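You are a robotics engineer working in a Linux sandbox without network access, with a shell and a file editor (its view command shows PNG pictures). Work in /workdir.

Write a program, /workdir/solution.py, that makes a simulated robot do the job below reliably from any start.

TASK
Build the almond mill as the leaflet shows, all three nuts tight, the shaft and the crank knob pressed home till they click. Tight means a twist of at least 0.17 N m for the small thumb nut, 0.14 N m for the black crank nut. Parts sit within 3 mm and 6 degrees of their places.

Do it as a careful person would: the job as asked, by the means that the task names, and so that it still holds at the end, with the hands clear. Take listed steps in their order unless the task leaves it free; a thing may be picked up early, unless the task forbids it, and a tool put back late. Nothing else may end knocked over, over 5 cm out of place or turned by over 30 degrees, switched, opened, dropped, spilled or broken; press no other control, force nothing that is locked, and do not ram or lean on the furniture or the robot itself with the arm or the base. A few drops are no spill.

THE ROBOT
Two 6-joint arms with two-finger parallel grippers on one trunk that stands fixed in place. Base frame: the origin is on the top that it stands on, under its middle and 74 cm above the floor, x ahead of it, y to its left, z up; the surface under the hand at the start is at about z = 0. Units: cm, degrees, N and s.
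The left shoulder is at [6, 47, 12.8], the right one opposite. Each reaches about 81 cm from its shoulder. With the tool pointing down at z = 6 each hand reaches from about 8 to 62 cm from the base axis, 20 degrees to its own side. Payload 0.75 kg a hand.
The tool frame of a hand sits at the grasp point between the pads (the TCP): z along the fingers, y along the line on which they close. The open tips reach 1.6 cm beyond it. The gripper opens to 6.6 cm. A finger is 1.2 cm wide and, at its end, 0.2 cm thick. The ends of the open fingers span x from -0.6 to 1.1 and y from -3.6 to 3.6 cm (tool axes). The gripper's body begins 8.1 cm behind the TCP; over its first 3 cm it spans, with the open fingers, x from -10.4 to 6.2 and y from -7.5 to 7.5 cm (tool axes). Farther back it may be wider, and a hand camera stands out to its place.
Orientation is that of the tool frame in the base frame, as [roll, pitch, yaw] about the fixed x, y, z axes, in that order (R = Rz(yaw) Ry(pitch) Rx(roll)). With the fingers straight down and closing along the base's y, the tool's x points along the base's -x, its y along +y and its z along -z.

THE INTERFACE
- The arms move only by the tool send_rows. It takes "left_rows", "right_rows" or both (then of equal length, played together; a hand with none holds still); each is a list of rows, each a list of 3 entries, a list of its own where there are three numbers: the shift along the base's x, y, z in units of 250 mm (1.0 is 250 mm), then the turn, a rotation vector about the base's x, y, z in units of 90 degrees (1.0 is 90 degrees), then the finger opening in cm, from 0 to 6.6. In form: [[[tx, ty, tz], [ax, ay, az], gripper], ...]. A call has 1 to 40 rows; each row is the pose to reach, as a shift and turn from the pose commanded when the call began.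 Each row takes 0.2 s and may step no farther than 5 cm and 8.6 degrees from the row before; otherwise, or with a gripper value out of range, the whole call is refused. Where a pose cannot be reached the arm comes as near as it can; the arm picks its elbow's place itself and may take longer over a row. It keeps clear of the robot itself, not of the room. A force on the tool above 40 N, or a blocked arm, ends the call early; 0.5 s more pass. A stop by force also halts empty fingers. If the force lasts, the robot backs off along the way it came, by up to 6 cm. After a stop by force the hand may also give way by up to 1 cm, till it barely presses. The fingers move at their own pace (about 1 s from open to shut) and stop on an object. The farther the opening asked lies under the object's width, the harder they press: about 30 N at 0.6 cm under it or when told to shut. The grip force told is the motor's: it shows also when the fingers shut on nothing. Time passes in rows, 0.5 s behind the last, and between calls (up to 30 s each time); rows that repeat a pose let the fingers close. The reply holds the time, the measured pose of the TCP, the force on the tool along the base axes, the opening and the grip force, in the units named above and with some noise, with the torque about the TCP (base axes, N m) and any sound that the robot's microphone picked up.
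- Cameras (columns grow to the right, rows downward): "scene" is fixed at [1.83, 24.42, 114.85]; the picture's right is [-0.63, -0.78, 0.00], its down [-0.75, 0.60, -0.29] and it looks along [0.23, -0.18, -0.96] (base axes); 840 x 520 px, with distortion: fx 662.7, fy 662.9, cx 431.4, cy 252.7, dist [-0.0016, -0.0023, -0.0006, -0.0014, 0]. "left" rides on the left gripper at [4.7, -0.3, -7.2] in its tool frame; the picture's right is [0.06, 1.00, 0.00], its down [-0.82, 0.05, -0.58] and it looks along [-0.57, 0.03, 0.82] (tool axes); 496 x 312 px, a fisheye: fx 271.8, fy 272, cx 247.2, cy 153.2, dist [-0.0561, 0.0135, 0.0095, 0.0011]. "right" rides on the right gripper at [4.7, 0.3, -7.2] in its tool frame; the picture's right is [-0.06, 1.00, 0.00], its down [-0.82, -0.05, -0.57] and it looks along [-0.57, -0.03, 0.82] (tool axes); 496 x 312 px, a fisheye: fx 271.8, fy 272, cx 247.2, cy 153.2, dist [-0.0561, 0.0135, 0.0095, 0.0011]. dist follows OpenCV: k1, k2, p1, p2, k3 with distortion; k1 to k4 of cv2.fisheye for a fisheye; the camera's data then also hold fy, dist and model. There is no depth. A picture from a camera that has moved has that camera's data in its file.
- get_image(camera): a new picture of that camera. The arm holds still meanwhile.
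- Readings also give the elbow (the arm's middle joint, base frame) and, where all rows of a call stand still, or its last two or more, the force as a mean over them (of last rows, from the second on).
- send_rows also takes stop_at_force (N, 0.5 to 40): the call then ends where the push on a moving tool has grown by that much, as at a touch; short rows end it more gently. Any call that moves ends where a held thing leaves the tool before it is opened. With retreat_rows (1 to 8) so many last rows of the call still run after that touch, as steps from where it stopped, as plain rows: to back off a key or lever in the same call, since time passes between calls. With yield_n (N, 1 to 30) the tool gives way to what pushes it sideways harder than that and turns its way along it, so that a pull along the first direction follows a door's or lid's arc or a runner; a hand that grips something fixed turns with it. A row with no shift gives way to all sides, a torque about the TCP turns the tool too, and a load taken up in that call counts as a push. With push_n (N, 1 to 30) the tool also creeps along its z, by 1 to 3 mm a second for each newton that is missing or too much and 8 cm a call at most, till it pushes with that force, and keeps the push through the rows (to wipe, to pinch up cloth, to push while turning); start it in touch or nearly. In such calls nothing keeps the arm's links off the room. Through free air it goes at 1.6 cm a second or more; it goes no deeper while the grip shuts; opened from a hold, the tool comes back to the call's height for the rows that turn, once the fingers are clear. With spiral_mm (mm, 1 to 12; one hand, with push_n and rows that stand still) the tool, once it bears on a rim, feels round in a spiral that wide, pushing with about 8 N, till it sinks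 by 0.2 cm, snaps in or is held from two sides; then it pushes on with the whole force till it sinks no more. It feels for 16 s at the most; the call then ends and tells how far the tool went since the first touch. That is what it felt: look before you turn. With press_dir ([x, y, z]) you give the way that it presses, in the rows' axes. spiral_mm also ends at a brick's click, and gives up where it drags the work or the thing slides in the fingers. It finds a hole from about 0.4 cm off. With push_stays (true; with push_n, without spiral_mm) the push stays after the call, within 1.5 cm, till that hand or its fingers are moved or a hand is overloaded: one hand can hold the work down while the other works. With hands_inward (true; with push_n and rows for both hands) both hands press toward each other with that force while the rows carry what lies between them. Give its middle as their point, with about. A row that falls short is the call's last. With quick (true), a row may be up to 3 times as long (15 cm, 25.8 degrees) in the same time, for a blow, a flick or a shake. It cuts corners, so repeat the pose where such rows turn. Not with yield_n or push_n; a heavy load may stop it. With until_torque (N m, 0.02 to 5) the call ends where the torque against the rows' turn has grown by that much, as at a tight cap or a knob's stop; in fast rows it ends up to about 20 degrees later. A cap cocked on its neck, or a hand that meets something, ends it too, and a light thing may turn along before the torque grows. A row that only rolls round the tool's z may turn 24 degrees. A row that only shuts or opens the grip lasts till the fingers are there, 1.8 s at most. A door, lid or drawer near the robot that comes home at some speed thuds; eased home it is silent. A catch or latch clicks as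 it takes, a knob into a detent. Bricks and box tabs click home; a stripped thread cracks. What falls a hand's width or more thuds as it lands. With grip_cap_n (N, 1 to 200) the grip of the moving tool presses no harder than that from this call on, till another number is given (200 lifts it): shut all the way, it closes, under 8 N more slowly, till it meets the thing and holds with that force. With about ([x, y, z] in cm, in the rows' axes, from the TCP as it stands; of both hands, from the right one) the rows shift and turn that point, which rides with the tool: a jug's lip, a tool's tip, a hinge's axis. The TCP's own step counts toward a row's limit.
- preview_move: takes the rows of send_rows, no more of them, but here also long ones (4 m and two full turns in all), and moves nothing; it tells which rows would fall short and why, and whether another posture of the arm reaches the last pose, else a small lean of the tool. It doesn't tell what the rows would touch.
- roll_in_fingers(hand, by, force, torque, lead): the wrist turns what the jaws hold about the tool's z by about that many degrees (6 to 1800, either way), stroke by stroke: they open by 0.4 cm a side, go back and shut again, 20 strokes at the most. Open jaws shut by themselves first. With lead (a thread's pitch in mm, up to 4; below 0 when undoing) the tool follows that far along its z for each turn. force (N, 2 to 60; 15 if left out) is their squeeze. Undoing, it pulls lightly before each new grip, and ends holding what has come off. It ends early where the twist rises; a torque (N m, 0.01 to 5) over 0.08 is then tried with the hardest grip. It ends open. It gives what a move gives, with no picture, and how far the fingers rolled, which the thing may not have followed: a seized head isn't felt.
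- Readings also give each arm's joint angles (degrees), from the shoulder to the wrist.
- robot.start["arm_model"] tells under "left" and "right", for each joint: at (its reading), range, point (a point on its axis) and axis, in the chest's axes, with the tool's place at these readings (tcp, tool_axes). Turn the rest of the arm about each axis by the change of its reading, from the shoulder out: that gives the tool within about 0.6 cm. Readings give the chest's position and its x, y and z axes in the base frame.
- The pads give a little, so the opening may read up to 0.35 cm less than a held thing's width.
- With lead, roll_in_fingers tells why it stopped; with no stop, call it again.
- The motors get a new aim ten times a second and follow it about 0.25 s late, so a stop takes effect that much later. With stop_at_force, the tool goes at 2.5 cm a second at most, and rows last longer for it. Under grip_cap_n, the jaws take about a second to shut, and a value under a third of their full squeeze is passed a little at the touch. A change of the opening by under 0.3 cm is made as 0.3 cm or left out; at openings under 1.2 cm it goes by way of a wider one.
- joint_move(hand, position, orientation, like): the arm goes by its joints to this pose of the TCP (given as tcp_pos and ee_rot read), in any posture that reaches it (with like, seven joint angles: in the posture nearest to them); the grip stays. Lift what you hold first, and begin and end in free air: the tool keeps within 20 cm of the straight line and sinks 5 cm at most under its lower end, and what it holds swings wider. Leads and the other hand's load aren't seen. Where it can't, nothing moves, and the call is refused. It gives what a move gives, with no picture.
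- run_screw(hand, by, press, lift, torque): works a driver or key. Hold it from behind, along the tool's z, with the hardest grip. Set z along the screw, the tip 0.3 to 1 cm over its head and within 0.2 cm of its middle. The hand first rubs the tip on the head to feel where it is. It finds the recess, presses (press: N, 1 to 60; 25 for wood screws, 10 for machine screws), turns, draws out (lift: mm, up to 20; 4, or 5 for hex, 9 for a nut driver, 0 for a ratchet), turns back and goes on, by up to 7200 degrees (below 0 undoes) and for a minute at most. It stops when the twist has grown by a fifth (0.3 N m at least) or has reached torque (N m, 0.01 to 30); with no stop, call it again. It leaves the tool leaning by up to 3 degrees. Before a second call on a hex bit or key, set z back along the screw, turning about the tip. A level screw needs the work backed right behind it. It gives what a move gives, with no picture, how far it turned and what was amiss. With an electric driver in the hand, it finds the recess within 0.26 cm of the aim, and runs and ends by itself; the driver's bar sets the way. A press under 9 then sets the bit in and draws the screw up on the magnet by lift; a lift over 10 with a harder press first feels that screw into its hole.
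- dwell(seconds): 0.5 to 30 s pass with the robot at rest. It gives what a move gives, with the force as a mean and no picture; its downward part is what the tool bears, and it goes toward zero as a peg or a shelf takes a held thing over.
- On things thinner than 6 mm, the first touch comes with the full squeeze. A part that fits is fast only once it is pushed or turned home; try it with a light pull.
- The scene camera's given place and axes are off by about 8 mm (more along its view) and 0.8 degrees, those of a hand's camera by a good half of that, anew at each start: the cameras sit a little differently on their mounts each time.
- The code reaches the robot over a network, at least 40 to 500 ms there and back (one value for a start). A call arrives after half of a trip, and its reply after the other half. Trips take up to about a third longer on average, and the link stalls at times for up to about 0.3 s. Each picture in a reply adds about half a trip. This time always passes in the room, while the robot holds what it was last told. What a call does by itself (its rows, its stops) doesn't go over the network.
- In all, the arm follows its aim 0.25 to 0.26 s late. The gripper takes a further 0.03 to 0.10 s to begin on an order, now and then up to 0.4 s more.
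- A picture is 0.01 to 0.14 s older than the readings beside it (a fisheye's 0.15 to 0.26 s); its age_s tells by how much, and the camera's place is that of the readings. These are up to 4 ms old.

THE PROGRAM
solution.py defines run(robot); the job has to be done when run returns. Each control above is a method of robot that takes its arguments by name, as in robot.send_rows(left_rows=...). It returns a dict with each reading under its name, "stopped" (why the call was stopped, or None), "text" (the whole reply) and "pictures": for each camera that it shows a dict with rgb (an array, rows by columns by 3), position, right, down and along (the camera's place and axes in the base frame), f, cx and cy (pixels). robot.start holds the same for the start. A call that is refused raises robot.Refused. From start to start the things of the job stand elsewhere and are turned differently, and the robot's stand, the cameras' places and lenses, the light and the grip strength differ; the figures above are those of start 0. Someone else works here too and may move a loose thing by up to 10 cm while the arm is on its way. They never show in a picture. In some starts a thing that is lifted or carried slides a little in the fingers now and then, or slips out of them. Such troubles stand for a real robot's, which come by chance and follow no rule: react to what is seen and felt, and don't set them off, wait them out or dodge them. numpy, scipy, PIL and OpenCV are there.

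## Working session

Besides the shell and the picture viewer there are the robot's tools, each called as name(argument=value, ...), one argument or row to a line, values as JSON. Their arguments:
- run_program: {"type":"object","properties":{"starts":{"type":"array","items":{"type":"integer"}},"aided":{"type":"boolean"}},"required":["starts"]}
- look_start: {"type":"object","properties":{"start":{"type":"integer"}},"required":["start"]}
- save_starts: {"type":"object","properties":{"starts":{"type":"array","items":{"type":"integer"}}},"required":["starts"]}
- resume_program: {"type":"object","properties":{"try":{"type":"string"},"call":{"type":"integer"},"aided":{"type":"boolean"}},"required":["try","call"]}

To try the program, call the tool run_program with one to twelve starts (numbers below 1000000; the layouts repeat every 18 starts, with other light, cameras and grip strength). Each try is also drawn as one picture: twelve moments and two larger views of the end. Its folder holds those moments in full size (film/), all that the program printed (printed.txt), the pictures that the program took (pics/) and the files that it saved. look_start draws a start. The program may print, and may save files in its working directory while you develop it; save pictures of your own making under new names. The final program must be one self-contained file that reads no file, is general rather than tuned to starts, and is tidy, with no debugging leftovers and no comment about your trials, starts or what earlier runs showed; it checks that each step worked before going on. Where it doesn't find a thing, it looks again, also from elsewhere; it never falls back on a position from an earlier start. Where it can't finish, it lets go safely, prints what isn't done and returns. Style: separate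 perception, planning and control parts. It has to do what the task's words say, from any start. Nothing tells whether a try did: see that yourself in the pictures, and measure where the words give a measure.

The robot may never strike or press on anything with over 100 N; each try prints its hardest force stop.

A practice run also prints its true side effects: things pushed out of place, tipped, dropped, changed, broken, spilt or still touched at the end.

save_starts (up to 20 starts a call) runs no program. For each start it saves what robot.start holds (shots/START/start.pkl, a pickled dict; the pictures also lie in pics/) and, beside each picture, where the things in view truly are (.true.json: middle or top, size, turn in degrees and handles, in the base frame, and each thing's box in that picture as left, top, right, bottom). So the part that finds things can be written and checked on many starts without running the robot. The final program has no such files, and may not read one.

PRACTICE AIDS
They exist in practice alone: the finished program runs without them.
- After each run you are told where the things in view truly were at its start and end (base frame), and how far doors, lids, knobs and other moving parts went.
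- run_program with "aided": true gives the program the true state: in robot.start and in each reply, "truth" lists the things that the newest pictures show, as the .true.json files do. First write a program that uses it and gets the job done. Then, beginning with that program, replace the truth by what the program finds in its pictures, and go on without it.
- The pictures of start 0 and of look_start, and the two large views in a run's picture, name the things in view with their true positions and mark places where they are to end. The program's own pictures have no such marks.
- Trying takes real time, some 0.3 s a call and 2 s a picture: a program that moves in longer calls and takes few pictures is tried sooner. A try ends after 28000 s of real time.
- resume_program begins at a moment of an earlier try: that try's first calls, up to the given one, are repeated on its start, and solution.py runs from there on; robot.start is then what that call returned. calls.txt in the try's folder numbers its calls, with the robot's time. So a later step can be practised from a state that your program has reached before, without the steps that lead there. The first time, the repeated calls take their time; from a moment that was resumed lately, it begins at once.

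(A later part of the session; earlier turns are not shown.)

```bash
cd /workdir/dev; cat x14.py; echo ------; cat x17.py; echo -----; cat x18.py; echo ----; cat mkfinal.py; cat chk.sh
```

```text
_rng=np.random.default_rng(_START);_DROP=[]
_pick=Handler.pick
def _p(self,t,c,rise=3.5):
    _pick(self,t,c,rise)
    if not _DROP or t.fitted: return
    _DROP.pop();arm=self.hold.arm;P=self.planner;h=_rng.uniform(0,11)
    arm.follow([P.within_reach(arm.hand,raised(arm.tool,h))],pace=3);arm.ordered_opening=min(6.6,c.grip.width+.5);log('DROP',t.kind.name,'%.1f'%h)
    with suppress(Setback): arm.follow([P.within_reach(arm.hand,shift(*_rng.uniform(-2,2,2),5)@arm.tool)],pace=3,rest=4)
    with suppress(Setback): arm.set_opening(0)
    raise Setback('dropped')
Handler.pick=_p
_take=Builder.take
def _t(self,step):
    i=len(self.done);_DROP[:]=[0]*(i%4==_START%4)
    if (_START,i) in ((70,5),(71,1)):
        c=self.mill.parts[BASE].pose[:3,3];log('FAKEMOVE');self.mill.shift_by(shift(*c)@shift(-4,3)@turn_z(12)@shift(*-c))
    _take(self,step)
Builder.take=_t
------

_DROP=[]
_pick=Handler.pick
def _p(self,t,c,rise=3.5):
    _pick(self,t,c,rise)
    if not _DROP or t.fitted: return
    _DROP.pop();hold=self.hold;arm=hold.arm;P=self.planner
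    O=[]
    for o in self.things:
        if o is not t and not o.fitted and o.kind in (THUMB_NUT,BUSH,SPACER,CRANK_NUT):
            for a in range(0,360,45):
                pose=upright(o.middle*(1,1,0),yaw_of(t.pose))@shift(*apply(turn_z(a),np.array([.3,0,0]))*(t.kind.shape.high-t.kind.shape.low))@shift(*-t.kind.shape.middle[:2],o.kind.shape.height+.4)
                T=pose@inverse(hold.pose);O.append((P.tool_cost(arm.hand,T,4,3,[t])+5*P.contact_cost(apply(pose,t.kind.shape.hull),1.5,[t,o]),T,o))
    k,T,o=min(O,key=first);log('DROP',t.kind.name,'on',o.kind.name,k)
    if k>20: return
    self.hands.travel(arm.hand,raised(T,3),hold);arm.move(T);arm.set_opening(c.grip.width+2.5);arm.move(P.within_reach(arm.hand,raised(T,6)));arm.set_opening(0)
    raise Setback('dropped')
Handler.pick=_p
_take=Builder.take
def _t(self,step):
    _DROP[:]=[0]*(step.kind in ((DRAWER,HOPPER,CRANK) if _START==107 else (DECK,RING,BRIDGE)))
    _take(self,step)
Builder.take=_t
_sv=Scout.survey
def _s2(self):
    _sv(self)
    a,b=(THUMB_NUT,BUSH) if _START==103 else (CONE,CRANK_NUT)
    x,y=([t for t in self.things if t.kind is k][0] for k in (a,b));x.kind,y.kind=b,a
    if _START==103: self.things.remove([t for t in self.things if t.kind is WORM][0])
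Scout.survey=_s2
if _START==103: Handler.check_kind=lambda *a:None
-----

def _six(h,tag):
    v=h.arm.look();sh=HOPPER.shape;P=shift(*PAD)
    g=search([v],sh,[P@turn_x(a)@inverse(P)@h.pose for a in range(-16,17,2)],offsets_within(.06,.1,.12,.6),[],carried=True)[0][1]
    f=refine([v],sh,g,(.1,.1,.2,3,1,.1),[],inverse(g)@P,carried=True);p=f.pose
    log('SIX',tag,'w',h.arm.opening,'sup %.2f'%f.support,'lean %.1f'%np.degrees(np.arcsin(p[1,2])),'sw %.1f'%np.degrees(np.arcsin(p[0,2])),'tip r %.2f z %.2f'%(norm(apply(inverse(p),(.2,0,1.6))[:2]),apply(inverse(p),(.2,0,1.6))[2]));mark(v,HOPPER,v.tool@p)
def _b(self):
    self.persist(self.scout.survey);t=self.loose(HOPPER)[0];H=self.handler
    def go(a,L):
        s,c=np.sin(np.radians(a)),np.cos(np.radians(a));w=.45
        pt=(0,4.23-L*.545+.6*s+w/2*c,4.28-L*.839+.6*c-w/2*s)
        object.__setattr__(HOPPER,'grips',_both_ways(pt,w,lean=-a,spare=2.4));t=self.loose(HOPPER)[0]
        ch,spot=self.planner.staging(t);log('SIX ---',a,L,np.array(pt),ch.hand,ch.cost,ch.tilt)
        H.pick(t,ch);h=H.hold;_six(h,'lifted');T=h.arm.tool
        h.arm.follow([raised(T,12),shift(5,5,12)@T@turn_z(20),raised(T,12),T],pace=3.5);_six(h,'carried')
        H.set_down(spot)
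    for a,L in ((26,1.2),(26,1.6),(22,.8),(30,1.2),(22,1.2)): self.persist(go,a,L)
Builder.build=_b
_gr=Plunge.grasp
Plunge.grasp=lambda s,w:_gr(s,9)
----
import glob,re,subprocess
s=''.join(open(f).read() for f in sorted(glob.glob('/workdir/dev/src/*.py')))
s=''.join(l for l in s.splitlines(True) if not l.rstrip().endswith('#D'))
s=s.replace('resume(builder) or ','')
s=re.sub(r'\n{4,}','\n\n\n',s).rstrip()+'\n'
open('/workdir/dev/final.py','w').write(s)
L=s.splitlines()
print(len(s),len(L),'long>110:',[i+1 for i,l in enumerate(L) if len(l)>110],'n>100:',sum(len(l)>100 for l in L))
for i,l in enumerate(L):
    if re.match(r'(def|class|@)',l) and i>2 and not L[i-1].startswith(('@','#')) and (L[i-1] or L[i-2]): print('spacing',i+1,l)
subprocess.run(['python3','/workdir/dev/names.py','/workdir/dev/final.py'])
#!/bin/bash
for d in /workdir/runs/$1*; do echo -n "${d##*/}: Tz "; grep -a -B3 'SCREW' $d/log.txt | grep -a tighten | sed -E 's/.*Tz ([0-9.-]+).*/\1/' | tr '\n' ' '; grep -a 'heard' $d/log.txt | sed -E 's/^\[([0-9]+)\].*heard: (.*)/\1:\2/' | cut -c1-30 | tr '\n' ' '; echo -n " slips $(grep -a SETBACK $d/log.txt | grep -ac 'left the tool')"; echo " $(grep -aE '\] (END|GIVEUP)' $d/log.txt)"; done
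```

```bash
cd /workdir/dev; cat src/50_job.py | head -380
```

```text
# ======================================================================================
# THE JOB
# ======================================================================================

# Tool poses whose pictures cover the table and, between them, turn every joint.
SURVEY = {
    "left": [(33, 20, 30, 70, 20, 0), (16, 23, 29, 50, 40, 20), (16, 14, 21, 10, 10, -10),
             (23, 7, 26, 0, 40, -10), (38, 4, 23, -50, -10, 10), (42, 37, 25, 30, 20, -20),
             (26, 40, 28, 10, 20, -20), (32, 41, 26, -110, 30, -10), (39, 36, 29, -180, 40, -30),
             (34, 11, 30, 170, 30, 0)],
    "right": [(37, -11, 30, 170, 20, -10), (38, -22, 25, -180, 40, 20), (22, -23, 25, 90, 30, -10),
              (23, 3, 20, 40, -20, 0), (19, -26, 22, 0, 40, 10), (36, -23, 29, -30, 20, 20),
              (44, -19, 27, -50, 10, 20), (19, -12, 22, -90, 20, -30)]}
LARGE = [BASE, DECK, DRAWER, FULL_RACK, HOPPER]
SMALL = [FULL_HOLDER, PEG, THUMB_NUT, THUMB_NUT, CONE, RING, WORM, BRIDGE, BUSH, CRANK, SPACER,
         CRANK_NUT, KNOB]
LOOKALIKES = [{THUMB_NUT, BUSH}, {CONE, CRANK_NUT}]
SURE = 0.5
# Where to try a part that does not go in at once, in cm: a spiral like a sunflower's.
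SPOTS = np.array([np.sqrt(count) * turn_z(137.5 * count)[:3, 0] for count in range(9)])


def lacking(kinds, things):
    """Those of the kinds for which there is no thing."""
    return list((Counter(kinds) - Counter(thing.kind.standing for thing in things)).elements())


class Scout:
    """Finds the things on the table, and finds them again when they are not where they were."""

    def __init__(self, hands, things):
        self.hands, self.things = hands, things
        self.screens = []

    def survey(self):
        arms = self.hands.arms
        self.things[:] = [Thing(MAST, shift())]
        self.things += [Thing(STAND, shift(*arm.kinematics.shoulder[:2])) for arm in arms.values()]
        views = {hand: [self.hands.travel(hand, station(*pose)).look() for pose in SURVEY[hand]]
                 for hand in HANDS}
        calibrator = Calibrator({hand: arm.calibration for hand, arm in arms.items()}, views)
        self.screens = find_leaflet(calibrator.feature_points())
        self.things += self.screens
        table = TableMap(calibrator.views, self.screens)
        found = recognise(table, LARGE, self.things)
        found += recognise(table, SMALL, self.things + found)
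        calibrator.level(found)
        found += recognise(table, lacking(LARGE + SMALL, found), self.things + found)
        self.things += [Thing(kind, thing.pose @ place) for thing in found
                        for kind, place in CONTENTS.get(thing.kind, [(thing.kind, shift())])]
        self.hands.planner.clutter = Clutter(calibrator.views, self.things)
        for hand, arm in arms.items(): log('cal', hand, arm.calibration.joints, arm.calibration.mount)  #D
        for thing in self.things: log('thing', thing.kind.name, show(thing.kind, thing.pose))  #D
        log('MISSING', [k.name for k in LARGE + SMALL if not any(t.kind is k for t in found)], len(found))  #D

    def look_at(self, points, distance):
        """A view of each point, all by the same hand but from different sides."""
        hands, views = HANDS, []
        for point in points:
            def sameness(tool):
                way = unit(apply(tool, self.hands.arms[FITTER].kinematics.camera) - point)
                return sum(2 * max(0, 0.8 - norm(way - unit(view.eye - point))) for view in views)

            hand, tool = self.hands.planner.vantage(hands, point, distance, sameness)
            if hand is not None:
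                hands = [hand]
                views.append(self.hands.travel(hand, tool).look())
        return views

    def examine(self, guess):
        """Looks closely at a part's middle and ends; gives a score and the thing as it lies."""
        shape = guess.kind.shape
        sizes = shape.high - shape.low
        points = [apply(guess.pose, shape.middle + (share * sizes[0], 0, 0))
                  for share in (0, -0.35, 0.35)]
        self.things.append(guess)
        try:
            views = self.look_at(points, 3.5 + np.median(sizes))
        finally:
            self.things.remove(guess)
        score, thing = identify(views, guess, self.things) if views else (0, guess)
        failures = sum(flat_distance(tool, thing.pose) < 1 + thing.kind.shape.radius
                       for tool in self.hands.planner.failures)
        return score - 0.06 * max(0, failures - 1), thing

    def guesses(self, kind, x, y):
        """What may be a part of the kind, as seen from high above a place; the likeliest first."""
        views = self.look_at([(x, y, 0)] * 2, 22)
        if not views:
            return []
        table = TableMap(views, self.screens, ((x - 20, x + 20), (y - 20, y + 20)))
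        known = [thing for thing in self.things if (kind, thing.kind) != (PANEL, RACK)]
        found = [(score - 0.3 * self.hands.planner.clutter(thing.pose[None, :3, 3])[0], thing)
                 for attitude in attitudes(kind)
                 for score, thing in sightings(table, attitude, 3, known)]
        found.sort(key=first, reverse=True)
        log('GUESSES', kind.name, x, y, *['%.2f %s' % (s, t.middle[:2]) for s, t in sorted(found, key=first, reverse=True)[:4]], truth(kind, shift(x, y)))  #D
        least = SURE - 0.15 * (kind in BROAD)
        return [thing for score, thing in found[:4] if score > least]

    def seek(self, kind, last=None, places=()):
        """Looks for a part where it last was, then round some places, then over the whole table."""
        sweep = [(x, y) for y in (42, 22, 0, -22) for x in (12, 32, 52)]
        if last:
            self.things.remove(last)
            sweep.sort(key=lambda place: norm(last.middle[:2] - place))
        rounds = (self.guesses(kind, *place) for place in [*places, *sweep])
        best, tried = (0, last), []
        try:
            for count, guesses in enumerate(itertools.chain([[last] if last else []], rounds)):
                enough = SURE - 0.05 - 0.04 * min(count, 2)
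                for guess in guesses:
                    if best[0] < enough and all(norm(guess.middle - point) > 1 for point in tried):
                        tried.append(guess.middle)
                        best = max(best, self.examine(guess), key=first)
                if best[0] >= enough:
                    last = best[1]
                    return last
            raise GiveUp(f"the {kind.name} cannot be found")
        finally:
            self.things += [last] if last else []


class Handler:
    """Picks things up, watches them in the fingers, and puts them down."""

    def __init__(self, hands, things):
        self.hands, self.planner, self.things = hands, hands.planner, things
        self.hold, self.origin, self.lost, self.renamed = None, None, {}, set()

    def others(self, thing):
        return bodies_near(self.things, thing.pose, thing)

    def doubt(self, thing, place):
        """Notes that a loose thing has to be looked for round a place."""
        if not thing.fitted:
            self.lost[thing] = place[:2, 3]

    def lose(self, thing, reason="is not where it should be"):
        self.doubt(thing, thing.pose)
        raise Setback(f"the {thing.kind.name} {reason}")

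    def measure(self, views, thing, within, lift):
        """Finds a thing near its last place; the shaft is told best by the holder it stands in."""
        shape, inside = thing.kind.shape, np.eye(4)
        others = self.others(thing)
        if thing.kind is SHAFT and thing.pose[2, 3] < 1:
            shape, inside = FULL_HOLDER.shape, dict(CONTENTS[FULL_HOLDER])[SHAFT]
            others = [body for body in others if body[0] is not HOLDER.shape]
        fit = locate(views, shape, thing.pose @ inverse(inside), within,
                     5 * within * bool(thing.kind.period), others, lift=lift)
        log('SEEN', thing.kind.name, len(views), 'sup %.2f' % fit.support, fit.count, (fit.pose @ inside - thing.pose)[:3, 3], show(thing.kind, fit.pose @ inside), truth(thing.kind, fit.pose)); mark(views[-1], thing.kind, fit.pose @ inside)  #D
        if fit.support < (SURE - 0.1 if flat_distance(fit.pose, thing.pose) > 0.3 else SURE / 2):
            self.lose(thing)
        thing.pose = fit.pose @ inside

    def rival(self, thing):
        """A loose part that looks like a loose thing from afar, if there is one."""
        return next((other for other in self.things if not (other.fitted or thing.fitted)
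                     and {other.kind, thing.kind} in LOOKALIKES), None)

    def exchange(self, thing, rival):
        """Puts right two parts that were taken for each other."""
        thing.kind, rival.kind = rival.kind, thing.kind
        self.renamed.add(thing)
        if self.hold:
            self.origin.kind = thing.kind
        raise Setback(f"the {thing.kind.name} was taken for the {rival.kind.name}")

    def check_kind(self, views, thing):
        """Tries both a part's shape and its rival's; a thumb nut's knurls blur its outline."""
        if thing not in self.renamed and (rival := self.rival(thing)):
            own, other = (
                locate(views, kind.shape, thing.pose, 1, 0, self.others(thing), lift=0.003).support
                + 0.11 * (kind is THUMB_NUT) for kind in (thing.kind, rival.kind))
            log('RIVAL', rival.kind.name, 'own %.2f other %.2f' % (own, other))  #D
            if other > own + 0.08:
                self.exchange(thing, rival)

    def reach(self, choice, pose, height=0.0):
        """Brings the open fingers round a thing, as the choice says."""
        tool = pose @ choice.stance
        arm = self.hands.travel(choice.hand, self.planner.overview(choice.hand, tool, [0]))
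        arm.ordered_opening = choice.grip.opening
        high, low = arm.tool[2, 3] - tool[2, 3] - 1, height + 2
        arm.follow([self.planner.within_reach(arm.hand, raised(tool, rise))
                    for rise in (high, low) if rise >= low], pace=2)
        plunge = Plunge(arm, inverse(choice.stance), pose)
        plunge.approach(height, wary=True)
        return plunge

    def pick(self, thing, choice, rise=3.5):
        self.planner.failures.append(choice.tool)
        if thing.kind.righted:
            self.doubt(thing, thing.pose)
        thing.pose = choice.tool @ inverse(choice.stance)
        arm = self.hands.travel(choice.hand, self.planner.overview(choice.hand, choice.tool))
        views = [arm.look()]
        self.measure(views, thing, 1.2, lift=0.003)
        plunge = self.reach(choice, thing.pose, 0.45)
        views.append(arm.look())
        self.check_kind(views, thing)
        self.measure(views, thing, 0.3, lift=0.3)
        plunge.goal = thing.pose
        plunge.grasp(choice.grip.width)
        arm.stay(1, touching=True)
        view = arm.look()
        fit = self.in_fingers(view, thing, choice.grip)
        log('GRIPPED', thing.kind.name, 'w', arm.opening, 'sup %.2f' % fit.support, fit.count, 'tilt %.1f' % tilt_of(fit.pose), 'moved', view.tool[:3, :3].T @ (fit.pose - thing.pose)[:3, 3], 'd', (inverse(view.tool) @ fit.pose - inverse(choice.stance))[:3, 3]); mark(view, thing.kind, fit.pose)  #D
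        if fit.support < SURE / 3 or not -0.45 < arm.opening - choice.grip.width < 0.3:
            self.lose(thing)
        self.planner.failures.clear()
        self.lost.pop(thing, None)
        thing.pose = fit.pose
        self.origin = copy(thing)
        self.hold = Hold(arm, thing, choice.grip, inverse(view.tool) @ fit.pose)
        way = shift(*thing.middle) if self.planner.mill_under(thing.middle) else thing.pose
        Plunge(arm, inverse(view.tool) @ way, way).go(rise)
        self.hold.regard_as(choice.into)

    def in_fingers(self, view, thing, grip):
        """Finds a thing that the shutting fingers may have pushed along the table."""
        pads, others = shift(*grip.point) @ turn_z(grip.yaw), self.others(thing)
        shape, pushes = thing.kind.shape, offsets_within(0.04, 0.4, 0.4)
        _, pushed = search([view], shape, [thing.pose], pushes, others)[0]
        near, far = (
            refine([view], shape, pose, (across, 1, 0.001, 0.05, 0.05, 3), others, pads, reach)
            for pose, across, reach in ((thing.pose, 0.004, 6), (pushed, 0.05, 4)))
        return far if far.support > near.support + 0.15 and not thing.kind.rest else near

    def check_hold(self):
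        """Looks at what the fingers hold, and allows for its having slid or swung."""
        hold = self.hold
        view, shape = hold.arm.look(), hold.thing.kind.shape
        others = bodies_near(self.things, view.tool, hold.thing)
        down = -unit(view.tool[2, :3] * (1, 0, 1))
        pads = shift(*PAD) @ turn_y(heading((down[2], down[0])))
        slides = np.outer(np.arange(-0.4, min(shape.height, 2.5), 0.04), down)
        swings = [pads @ turn_y(angle) @ inverse(pads) @ hold.pose for angle in range(-20, 21)]
        guesses = [hold.pose] + [search([view], shape, poses, offsets, others, carried=True)[0][1]
                                 for poses, offsets in (([hold.pose], slides), (swings, IN_PLACE))]
        fits = [refine([view], shape, guess, (0.002, 0.01, slide, 0.05, swing, 0.1), others,
                       inverse(guess) @ pads, carried=True)
                for guess, slide, swing in zip(guesses, (0.005, 0.1, 0.002), (0.03, 0.03, 2))]
        far = norm((fits[1].pose - hold.pose)[:3, 3]) > 0.3
        large = max(shape.radius, shape.height / 2) > 3
        doubts = (0, 0.05 if far else 0.15, 0.07 if large else 0.15)
        fit = fits[np.argmax([fit.support - doubt for fit, doubt in zip(fits, doubts)])]
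        log('HELD', hold.thing.kind.name, 'w', hold.arm.opening, 'sup', np.array([f.support for f in fits]), 'took', [f is fit for f in fits].index(True), 'same', (fits[0].pose - hold.pose)[:3, 3], 'slid %.2f' % (fits[1].pose - hold.pose)[2, 3], 'swung %.1f' % rotation_between(hold.pose, fits[2].pose)[1], show(hold.thing.kind, view.tool @ fit.pose), truth(hold.thing.kind, view.tool @ fit.pose)); mark(view, hold.thing.kind, view.tool @ fit.pose)  #D
        if fit.support > SURE - 0.2:
            hold.pose = fit.pose

    def release(self, pose, rise=2.5):
        hold, self.hold = self.hold, None
        hold.thing.pose = pose
        hold.arm.play([hold.arm.angles], touching=True)
        hold.arm.set_opening(hold.grip.slack)
        if rise:
            Plunge(hold.arm, inverse(hold.arm.tool) @ pose, pose).go(rise)

    def set_down(self, spot):
        """Stands the held thing on the table, or in the rest that it was taken from."""
        hold = self.hold
        arm, thing = hold.arm, hold.thing
        _, tool = self.planner.best_turn(arm.hand, thing.kind, spot, inverse(hold.pose),
                                         hold.grip.slack, 2, [thing])
        spot, entry = tool @ hold.pose, thing.kind.rest
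        self.hands.travel(arm.hand, raised(tool, entry + 2.5), hold)
        self.check_hold()
        plunge = Plunge(arm, hold.pose, spot, entry)
        plunge.approach(entry + 0.4)
        for aside in SPOTS[1:]:
            plunge.sink(-1, 1.5, 0.4)
            if plunge.height < 0.4 or not entry:
                break
            plunge.back_off(0.07 * aside)
        self.release(spot, 2 + thing.kind.shape.height / 2)

    def let_go(self):
        """Puts back what is held unless it is in its seat, and takes the hands clear."""
        if hold := self.hold:
            if not hold.gone and not hold.thing.fitted:
                with suppress(Setback):
                    hold.regard_as(self.origin.kind)
                    self.set_down(self.origin.pose)
            self.hold = None
            self.doubt(hold.thing, hold.arm.tool)
        for arm in [self.hands.arms[hand] for hand in self.hands.away]:
            with suppress(Setback):
                arm.set_opening(arm.opening + 1.2)
            with suppress(Setback):
                arm.move(self.planner.within_reach(arm.hand, raised(arm.tool, 4)))
                arm.anchor()


class Mill:
    """The parts that are put together, and where they stand."""

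    def __init__(self, scout):
        self.scout, self.hands, self.things = scout, scout.hands, scout.things
        self.parts = {}

    def seat(self, step):
        return self.parts[step.guide].pose @ step.seat

    def inspect(self, tool, hold=None):
        """Looks at the mill from above a tool pose, from two sides, and measures it anew."""
        overview = self.hands.planner.overview
        views = [self.hands.travel(FITTER, pose, hold).look()
                 for pose in (overview(FITTER, tool, [0]), overview(FITTER, tool))]
        frame = self.parts.get(DECK, self.parts[BASE])
        others = bodies_near(self.things, frame.pose, frame)
        for within, turn in ((0.5, 2), (2, 10)):
            fit = locate(views, *frame.body, within, turn, others, lift=0.3, lean=0.1)
            log('TRACK', frame.kind.name, 'sup %.2f' % fit.support, fit.count, (fit.pose - frame.pose)[:3, 3], rotation_between(frame.pose, fit.pose), show(frame.kind, fit.pose), truth(frame.kind)); [mark(view, frame.kind, fit.pose) for view in views]  #D
            if fit.support > SURE:
                self.shift_by(fit.pose @ inverse(frame.pose))
                break
        if fit.support < SURE - 0.12 and fit.count > 150:
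            if hold is None:
                self.find_again(frame)
            raise Setback("the mill is not where it stood")
        return views

    def find_again(self, frame):
        """Looks for all that is built as for one thing."""
        base, built = self.parts[BASE].pose, [thing for thing in self.things if thing.fitted]
        shape = Shape(*(Moved(solid, inverse(base) @ thing.pose)
                        for thing in built for solid in thing.kind.shape.solids))
        whole = Thing(Kind("mill", frame.kind.look, shape, 360), base)
        loose = [thing for thing in self.things if not thing.fitted]
        self.things[:] = loose + [whole]
        try:
            found = self.scout.seek(whole.kind, whole, [base[:2, 3]])
        finally:
            self.things[:] = loose + built
        self.shift_by(found.pose @ inverse(base))

    def find_caught(self, thing, step, place):
        """Looks whether a part that was lost at a place has caught on its guide."""
        seat, shape = self.seat(step), step.kind.shape
        if thing.kind is not step.kind or norm(place - seat[:2, 3]) > shape.radius + 3:
            return False
        last, thing.pose = thing.pose, raised(seat, 1)
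        views = self.scout.look_at([thing.middle] * 3, 6 + shape.radius)
        fit = views and caught_fit(views, step.kind, seat, bodies_near(self.things, seat, thing))
        found = bool(views) and fit.support > SURE
        log('HUNG', thing.kind.name, len(views), fit and ('%.2f' % fit.support, fit.count, show(thing.kind, fit.pose), truth(thing.kind, fit.pose))); [mark(view, thing.kind, fit.pose) for view in views]  #D
        thing.pose = fit.pose if found else last
        return found

    def shift_by(self, motion):
        for thing in self.things:
            if thing.fitted:
                thing.pose = motion @ thing.pose

    def sight(self, step, views):
        """A step's seat, measured on its guide where that stands out from the frame."""
        guide = self.parts[step.guide]
        others = bodies_near(self.things, guide.pose, guide)
        if step.guide is CRANK:
            fit = locate(views, *guide.body, 0.1, 25, others, lift=0.05, lean=1)
        elif step.guide is SHAFT:
            fit = refine(views, *guide.body, (0.01, 0.01, 0.01, 0, 0, 0), others, reach=3)
        else:
            return self.seat(step)
        log('MOUTH', 'sup %.2f' % fit.support, fit.count, (fit.pose - guide.pose)[:3, 3], rotation_between(guide.pose, fit.pose)); [mark(view, guide.kind, fit.pose) for view in views]  #D
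        return (fit.pose if fit.support > SURE - 0.1 else guide.pose) @ step.seat

    def crank_turn(self, views):
        """By how many degrees the crank is turned from where the leaflet shows it."""
        goal, shape = self.seat(CRANK_STEP), CRANK_WITH_KNOB if KNOB in self.parts else CRANK.shape
        others = [thing.body for thing in self.things
                  if thing.fitted and thing.kind not in (CRANK, KNOB)]
        turns = [goal @ turn_z(yaw) @ turn_y(CRANK_DROOP) for yaw in np.arange(-100, 40, 1.5)]
        _, pose = search(views, shape, turns, offsets_within(0.06, 0.06, 0.06), others, doubt=60)[0]
        fit = refine(views, shape, pose, (0.03, 0.03, 0.05, 1, 1, 3), others)
        log('CRANK', 'sup %.2f' % fit.support, fit.count, 'astray %.1f' % yaw_of(inverse(goal) @ fit.pose), 'goal %.1f' % yaw_of(goal), truth(CRANK), truth(BASE)); [mark(view, CRANK, fit.pose) for view in views]  #D
        if fit.support < SURE - 0.15:
            raise Setback("the crank is not seen on the shaft")
```

```bash
cd /workdir/dev; cat src/50_job.py | tail -n +381
```

```text
        return yaw_of(inverse(goal) @ fit.pose)


class Builder:
    """Takes the steps of the leaflet one by one, and checks each."""

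    def __init__(self, robot):
        self.link, self.things, self.done = Link(robot), [], []
        self.hands = Hands(self.link, self.things)
        self.planner = self.hands.planner
        self.scout = Scout(self.hands, self.things)
        self.handler = Handler(self.hands, self.things)
        self.mill = Mill(self.scout)
        self.mounted = {}

    def build(self):
        self.persist(self.scout.survey)
        self.persist(self.study_base)
        self.persist(self.draw_near)
        for preparation in (self.take_stock, self.make_room):
            with suppress(GiveUp):
                self.persist(preparation)
        self.go_on()

    def go_on(self):
        for step in LEAFLET[len(self.done):]:
            checkpoint(self)  #D
            self.take(step)
            self.done.append(step)

    def persist(self, action, *arguments):
        """Tries an action anew, a few times, after a setback or a fit that has no solution."""
        for _ in range(8):
            try:
                self.find_lost()
                return action(*arguments)
            except (Setback, np.linalg.LinAlgError) as setback:
                log('SETBACK', setback)  #D
                reason = str(setback)
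                print(f"Setback: {reason}.")
                if isinstance(setback, FellShort):
                    self.planner.widen_berth()
                self.handler.let_go()
        raise GiveUp(reason)

    def find_lost(self):
        step = LEAFLET[len(self.done)]
        for thing, place in list(self.handler.lost.items()):
            if not (self.mill.parts and self.mill.find_caught(thing, step, place)):
                self.scout.seek(thing.kind.standing, thing, [place])
            del self.handler.lost[thing]

    def take(self, step):
        heard = len(self.link.replies)
        self.persist(self.place, step)
        thing, choice, turn = self.mounted[step]
        if step.drops_in:
            self.persist(self.confirm, thing, step, choice, turn)
        self.mill.parts[step.kind] = thing
        if step.thrust and not self.link.clicked_since(heard):
            self.persist(self.press_home, thing, step)
        if step.pinch and not self.link.clicked_since(heard):
            self.persist(self.pinch_home, thing, step)
        if step.torque:
            self.persist(self.tighten, thing, step)
        if CRANK_NUT in self.mill.parts:
            self.persist(self.turn_crank_back)

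    def loose(self, kind):
        things = [thing for thing in self.things
                  if thing.kind.standing is kind and not thing.fitted]
        return things or [self.scout.seek(kind)]

    def study_base(self):
        """Measures the base from near, where its grooves tell its back from its front."""
        base = self.mill.parts.get(BASE) or self.loose(BASE)[0]
        views = self.scout.look_at([apply(base.pose, (0, 0, 5))] * 2, 13)
        if not views:
            self.handler.lose(base, "cannot be seen from near")
        others = self.handler.others(base)
        fits = [locate(views, BASE.shape, base.pose @ turn_z(yaw), 1.5, 12, others, lift=0.1)
                for yaw in (0, 180)]
        fit = max(fits, key=lambda fit: fit.support)
        log('BASE', [round(f.support, 3) for f in fits], show(BASE, fit.pose), truth(BASE)); [mark(view, BASE, fit.pose) for view in views]  #D
        self.mill.parts.clear()
        base.fitted = False
        if fit.support < SURE:
            self.handler.lose(base)
        base.pose, base.fitted, self.mill.parts[BASE] = fit.pose, True, base

    def draw_near(self):
        """Slides the base a little toward the fitting arm, if a stud is at the end of its reach."""
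        base = self.mill.parts[BASE]
        post, slide = self.planner.slide(base)
        if post is not None:
            choice = self.planner.transfer(FITTER, post, slide @ post.pose, 5)
            log('===== DRAW', slide[:3, 3], choice.cost)  #D
            arm = self.handler.reach(choice, choice.tool @ inverse(choice.stance)).arm
            arm.set_opening(0, grip_cap_n=200)
            arm.home_in(slide @ choice.tool, within=0.6, pace=0.4)
            arm.play([arm.angles] * 2, touching=True)
            base.pose = shift(*(arm.tool - choice.tool)[:2, 3]) @ base.pose
            self.handler.let_go()
            self.study_base()

    def take_stock(self):
        """Looks for the parts that the survey did not show, before the mill hides any."""
        for kind in lacking([step.kind for step in LEAFLET], self.things):
            self.scout.seek(kind)

    def make_room(self):
        """Moves aside the parts that lie so near the base that the mill would come in the way."""
        for thing in self.planner.hemmed_in(self.mill.parts[BASE]):
            choice, spot = self.planner.staging(thing)
            log('===== ROOM', thing.kind.name, choice.hand, 'cost %.1f' % choice.cost, 'tilt', choice.tilt, 'spot', spot[:2, 3])  #D
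            self.relay(thing, choice, spot)

    def place(self, step):
        """Brings a part to its seat, with stops between if it has to be righted or passed on."""
        for _ in range(9):
            if step in self.mounted:
                return
            (choice, spot), thing = min(
                ((self.planner.delivery(thing, self.mill.seat(step), step.rise + 2.5), thing)
                 for thing in self.loose(step.kind)),
                key=lambda plan: plan[0][0].cost + 5 * (plan[1].kind is not step.kind))
            log('=====', step.kind.name, 'att %.0f>%.0f' % (tilt_of(thing.kind.lie), tilt_of((choice.into or thing.kind).lie)), choice.hand, 'cost %.1f' % choice.cost, 'tilt', choice.tilt, 'spot', spot is not None and spot[:2, 3])  #D
            if choice.cost > HOPELESS:
                self.handler.lose(thing, "cannot be got at")
            if spot is None:
                self.mount(thing, choice, step)
            else:
                self.relay(thing, choice, spot)
        raise Setback(f"the {step.kind.name} could not be brought within reach")

    def relay(self, thing, choice, spot):
        """Takes a part to another place on the table; one that had fallen may do so again."""
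        fallen = thing.kind.righted
        self.handler.pick(thing, choice)
        self.handler.set_down(spot)
        if fallen:
            self.scout.seek(thing.kind.standing, thing, [spot[:2, 3]])

    def mount(self, thing, choice, step):
        _, tool = self.planner.best_turn(FITTER, step.kind, self.mill.seat(step), choice.placing,
                                         choice.grip.slack, step.rise + 2.5, [thing])
        turn = inverse(self.mill.seat(step)) @ tool @ inverse(choice.placing)
        lookout = raised(tool, max(0, step.rise - 1.5))
        goal = self.mill.sight(step, self.mill.inspect(lookout)) @ turn
        caught = self.planner.mill_under(thing.middle)
        self.handler.pick(thing, choice, step.rise + 1 if caught else 3.5)
        for spots in (0.06 * SPOTS, -0.08 * SPOTS[1:], 0.12 * SPOTS):
            if self.insert(step, goal, spots):
                break
            views = self.mill.inspect(raised(tool, step.rise + 1), self.handler.hold)
            goal = self.mill.sight(step, views) @ turn
        else:
            raise Setback(f"the {step.kind.name} does not go in")
        thing.pose, thing.fitted = self.mill.seat(step), True
        self.mounted[step] = thing, choice, turn
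        if step.thrust:
            press(self.handler.hold.arm)
        self.handler.release(thing.pose, 0 if step.torque else 2.5)

    def insert(self, step, goal, spots):
        """Feels the held part into its place; tells whether it got there."""
        hold, large = self.handler.hold, step.kind.shape.radius > 3
        self.hands.travel(FITTER, raised(goal @ inverse(hold.pose), step.rise + 2.5), hold)
        self.handler.check_hold()
        plunge = Plunge(hold.arm, hold.pose, goal, step.entry)
        plunge.aside = spots[0]
        entry = step.entry
        if entry - step.stop < 0.3:
            entry = plunge.feel_rim()
        else:
            plunge.approach(entry + 0.35)
        seated = step.stop + entry - step.entry
        for spot in spots[1:]:
            entered = plunge.tap(entry, 0.3 if large else 0.45) or plunge.height < seated
            log('TAP', entered, 'h %.2f' % (plunge.height - step.entry), plunge.offset[:3], 'bear %.1f' % plunge.bearing)  #D
            if not entered:
                plunge.back_off(spot)
                if step.kind is SHAFT:
                    self.handler.check_hold()
                    plunge.held = hold.pose
            elif large and self.hangs(plunge) or not plunge.settle(seated, step.leeway):
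                mark(hold.arm.look(), step.kind, hold.arm.tool @ hold.pose); log('STUCK', plunge.offset, truth(step.kind, goal))  #D
                break
            elif step.torque and plunge.height < 0.22 and (rival := self.handler.rival(hold.thing)):
                # A nut stays up on its thread, so this is the part that looks like it.
                plunge.go(step.rise + 1.5)
                self.handler.exchange(hold.thing, rival)
            else:
                log('BOTTOM', plunge.offset)  #D
                return True
        plunge.go(step.rise + 1.5)
        return False

    def hangs(self, plunge):
        """Tells whether a part has caught by a corner, and swings on though it is shaken."""
        swing = 0.0
        for size in (1, 1.5):
            self.handler.check_hold()
            swing, before = norm(rotation_between(plunge.held, self.handler.hold.pose)), swing
            if swing < before + 1:
                return False
            log('CAUGHT', swing)  #D
            plunge.jiggle(size, 0.15)
            plunge.sink(plunge.height - 0.3, 2.5, 0.3)
        self.handler.check_hold()
        return norm(rotation_between(plunge.held, self.handler.hold.pose)) > 4

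    def confirm(self, thing, step, choice, turn):
        """Looks at a part that was felt to go in, and sets it right if it is clearly astray."""
        strict, passable = (step.leeway, 0.4, 3), (0.45, 0.6, 6)
        for limits in (strict, strict, passable):
            views = self.mill.inspect(self.mill.seat(step) @ turn @ choice.stance)
            goal = self.mill.seat(step) @ turn
            fit = locate(views, thing.kind.shape, goal, 0.5, 4 * bool(thing.kind.period),
                         self.handler.others(thing), lift=0.3, lean=1)
            miss = inverse(goal) @ fit.pose
            log('PLACED', thing.kind.name, 'sup %.2f' % fit.support, fit.count, miss[:3, 3], rotation_between(goal, fit.pose), show(thing.kind, goal), truth(thing.kind, fit.pose)); [mark(view, thing.kind, fit.pose) for view in views]  #D
            if fit.support < SURE / 2:
                raise Setback(f"the {thing.kind.name} is not seen in its place")
            astray = np.greater((norm(miss[:2, 3]), miss[2, 3], abs(yaw_of(miss))), limits).any()
            if fit.support < SURE or not astray:
                return
            self.handler.pick(thing, replace(choice, tool=fit.pose @ choice.stance), rise=0.8)
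            hold = self.handler.hold
            Plunge(hold.arm, hold.pose, goal).settle(0.4, step.leeway)
            self.handler.release(self.mill.seat(step))
        raise Setback(f"the {thing.kind.name} does not sit as it should")

    def press_home(self, thing, step):
        """Bears on the top of a part that has not clicked, with the fingers setting it upright."""
        kind = replace(thing.kind, grips=(step.thrust,))
        choice = self.planner.transfer(FITTER, Thing(kind, thing.pose), thing.pose, 3)
        views = self.mill.inspect(choice.tool)
        goal = self.mill.sight(step, views)
        leans = [goal @ turn_z(way) @ turn_x(lean)
                 for way in range(0, 360, 10) for lean in (0, 3, 6)]
        _, pose = search(views, kind.shape, leans, IN_PLACE, self.handler.others(thing))[0]
        log('LEAN', _, rotation_between(goal, pose), truth(SHAFT)); [mark(view, SHAFT, pose) for view in views]  #D
        goal, choice = goal @ turn_z(yaw_of(inverse(goal) @ pose)), replace(choice, tilt=0)
        _, tool = self.planner.best_turn(FITTER, replace(kind, period=180), goal, choice.stance,
                                         choice.grip.opening, 3)
        plunge = self.handler.reach(choice, tool @ inverse(choice.stance), 0.8)
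        plunge.arm.set_opening(0, grip_cap_n=10)
        plunge.sink(-0.3, 6)
        clicked = press(plunge.arm, 34)
        log('PRESS', clicked, plunge.offset)  #D
        self.handler.let_go()
        if not clicked:
            raise Setback(f"the {thing.kind.name} does not click home")

    def pinch_home(self, thing, step):
        """Squeezes a part onto its guide from above and below, so that the mill takes no load."""
        choice = self.planner.pinch(thing, step.pinch, self.mill.parts[step.guide])
        if not np.isfinite(choice.cost):
            raise GiveUp(f"no hand gets round the {thing.kind.name}")
        log('===== PINCH', choice.hand, choice.cost, choice.grip, self.planner.kinematics[choice.hand].solve(choice.tool))  #D
        arm = self.hands.travel(choice.hand, choice.tool @ shift(z=-STANDOFF))
        views, pose, others = [], thing.pose, self.handler.others(thing)
        for back, within in ((STANDOFF / 2, 1.2), (0, 0.3)):
            views.append(arm.look())
            offsets = offsets_within(0.08, within, within, within)
            _, pose = search(views, thing.kind.shape, [pose], offsets, others)[0]
            fit = refine(views, thing.kind.shape, pose, (0.3, 0.3, 0.3, 1, 1, 0), others)
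            log('SIDE', 'sup %.2f' % fit.support, fit.count, (fit.pose - thing.pose)[:3, 3], rotation_between(thing.pose, fit.pose)); mark(views[-1], thing.kind, fit.pose)  #D
            if fit.support < SURE - 0.1:
                raise Setback(f"the {thing.kind.name} is not seen on the {step.guide.name}")
            pose = make_pose(fit.pose[:3, 3], pose[:3, :3])
            arm.home_in(pose @ choice.stance @ shift(z=-back), within=0.25)
        clicked = squeeze(arm)
        arm.move(arm.tool @ shift(z=-STANDOFF), pace=0.8, touching=True)
        if not clicked:
            raise Setback(f"the {thing.kind.name} does not click home")

    def turn_crank_back(self):
        """Turns the crank to where the leaflet shows it, as its nut drags it round."""
        crank = self.mill.parts[CRANK]
        for within in (1.2, 1.2, 1.2, 2.4):
            goal = self.mill.seat(CRANK_STEP)
            choice = self.planner.transfer(FITTER, Thing(FITTED_CRANK, goal), goal, 5)
            astray = self.mill.crank_turn(self.mill.inspect(choice.tool))
            if abs(astray) < within:
                return
            goal = self.mill.seat(CRANK_STEP)
            crank.pose = goal @ turn_z(astray)
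            arm = self.handler.reach(choice, crank.pose).arm
            arm.set_opening(0, grip_cap_n=20)
            arm.follow([goal @ turn_z(yaw) @ choice.stance for yaw in np.linspace(astray, 0, 12)],
                       pace=0.3, swing=3, rest=4, touching=True)
            arm.set_opening(choice.grip.opening)
            crank.pose = goal
            Plunge(arm, inverse(arm.tool) @ goal, goal).go(5)
        raise Setback("the crank does not stay where the leaflet shows it")

    def tighten(self, thing, step):
        """Sets the hand upright round a nut, and screws the nut down till it is tight."""
        grip, arm = thing.kind.grips[0], self.hands.arms[FITTER]
        stance = grip.tool(0)

        def nearest_upright():
            return thing.pose @ turn_z(yaw_of(inverse(thing.pose) @ arm.tool @ DOWN)) @ stance

        if norm(apply(arm.tool, PAD) - apply(thing.pose, grip.point)) > 1.5:
            self.mill.inspect(nearest_upright())
            _, tool = self.planner.best_turn(FITTER, thing.kind, thing.pose, stance,
                                             grip.opening, 1)
            self.handler.reach(Choice(0, FITTER, grip, 0, tool), tool @ inverse(stance), 0.3)
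        tool = raised(thing.pose @ stance, 0.2)
        if tilt_of(arm.tool @ DOWN) > 3:
            arm.move(raised(nearest_upright(), 0.4))
        twists = self.planner.twist_range(FITTER, tool, grip.opening)
        tight = Spanner(arm, tool, grip.width, twists).screw(step)
        log('SCREW', tight, twists)  #D
        if not tight:
            raise Setback(f"the {thing.kind.name} does not get tight")
        Plunge(arm, inverse(arm.tool) @ thing.pose, thing.pose).go(2.5)


def run(robot):
    """Builds the mill, tells how that went, and takes both hands clear."""
    builder = Builder(robot)
    try:
        resume(builder) or builder.build()
        print("The mill is built: three nuts felt tight, shaft and knob heard to click.")
        log('END')  #D
    except GiveUp as reason:
        log('GIVEUP', reason)  #D
        left = ", ".join(step.kind.name for step in LEAFLET[len(builder.done):])
        print(f"Stopped: {reason}. Not done: {left}.")
    for hand in HANDS:
        with suppress(Setback):
            builder.hands.rest(hand)
```

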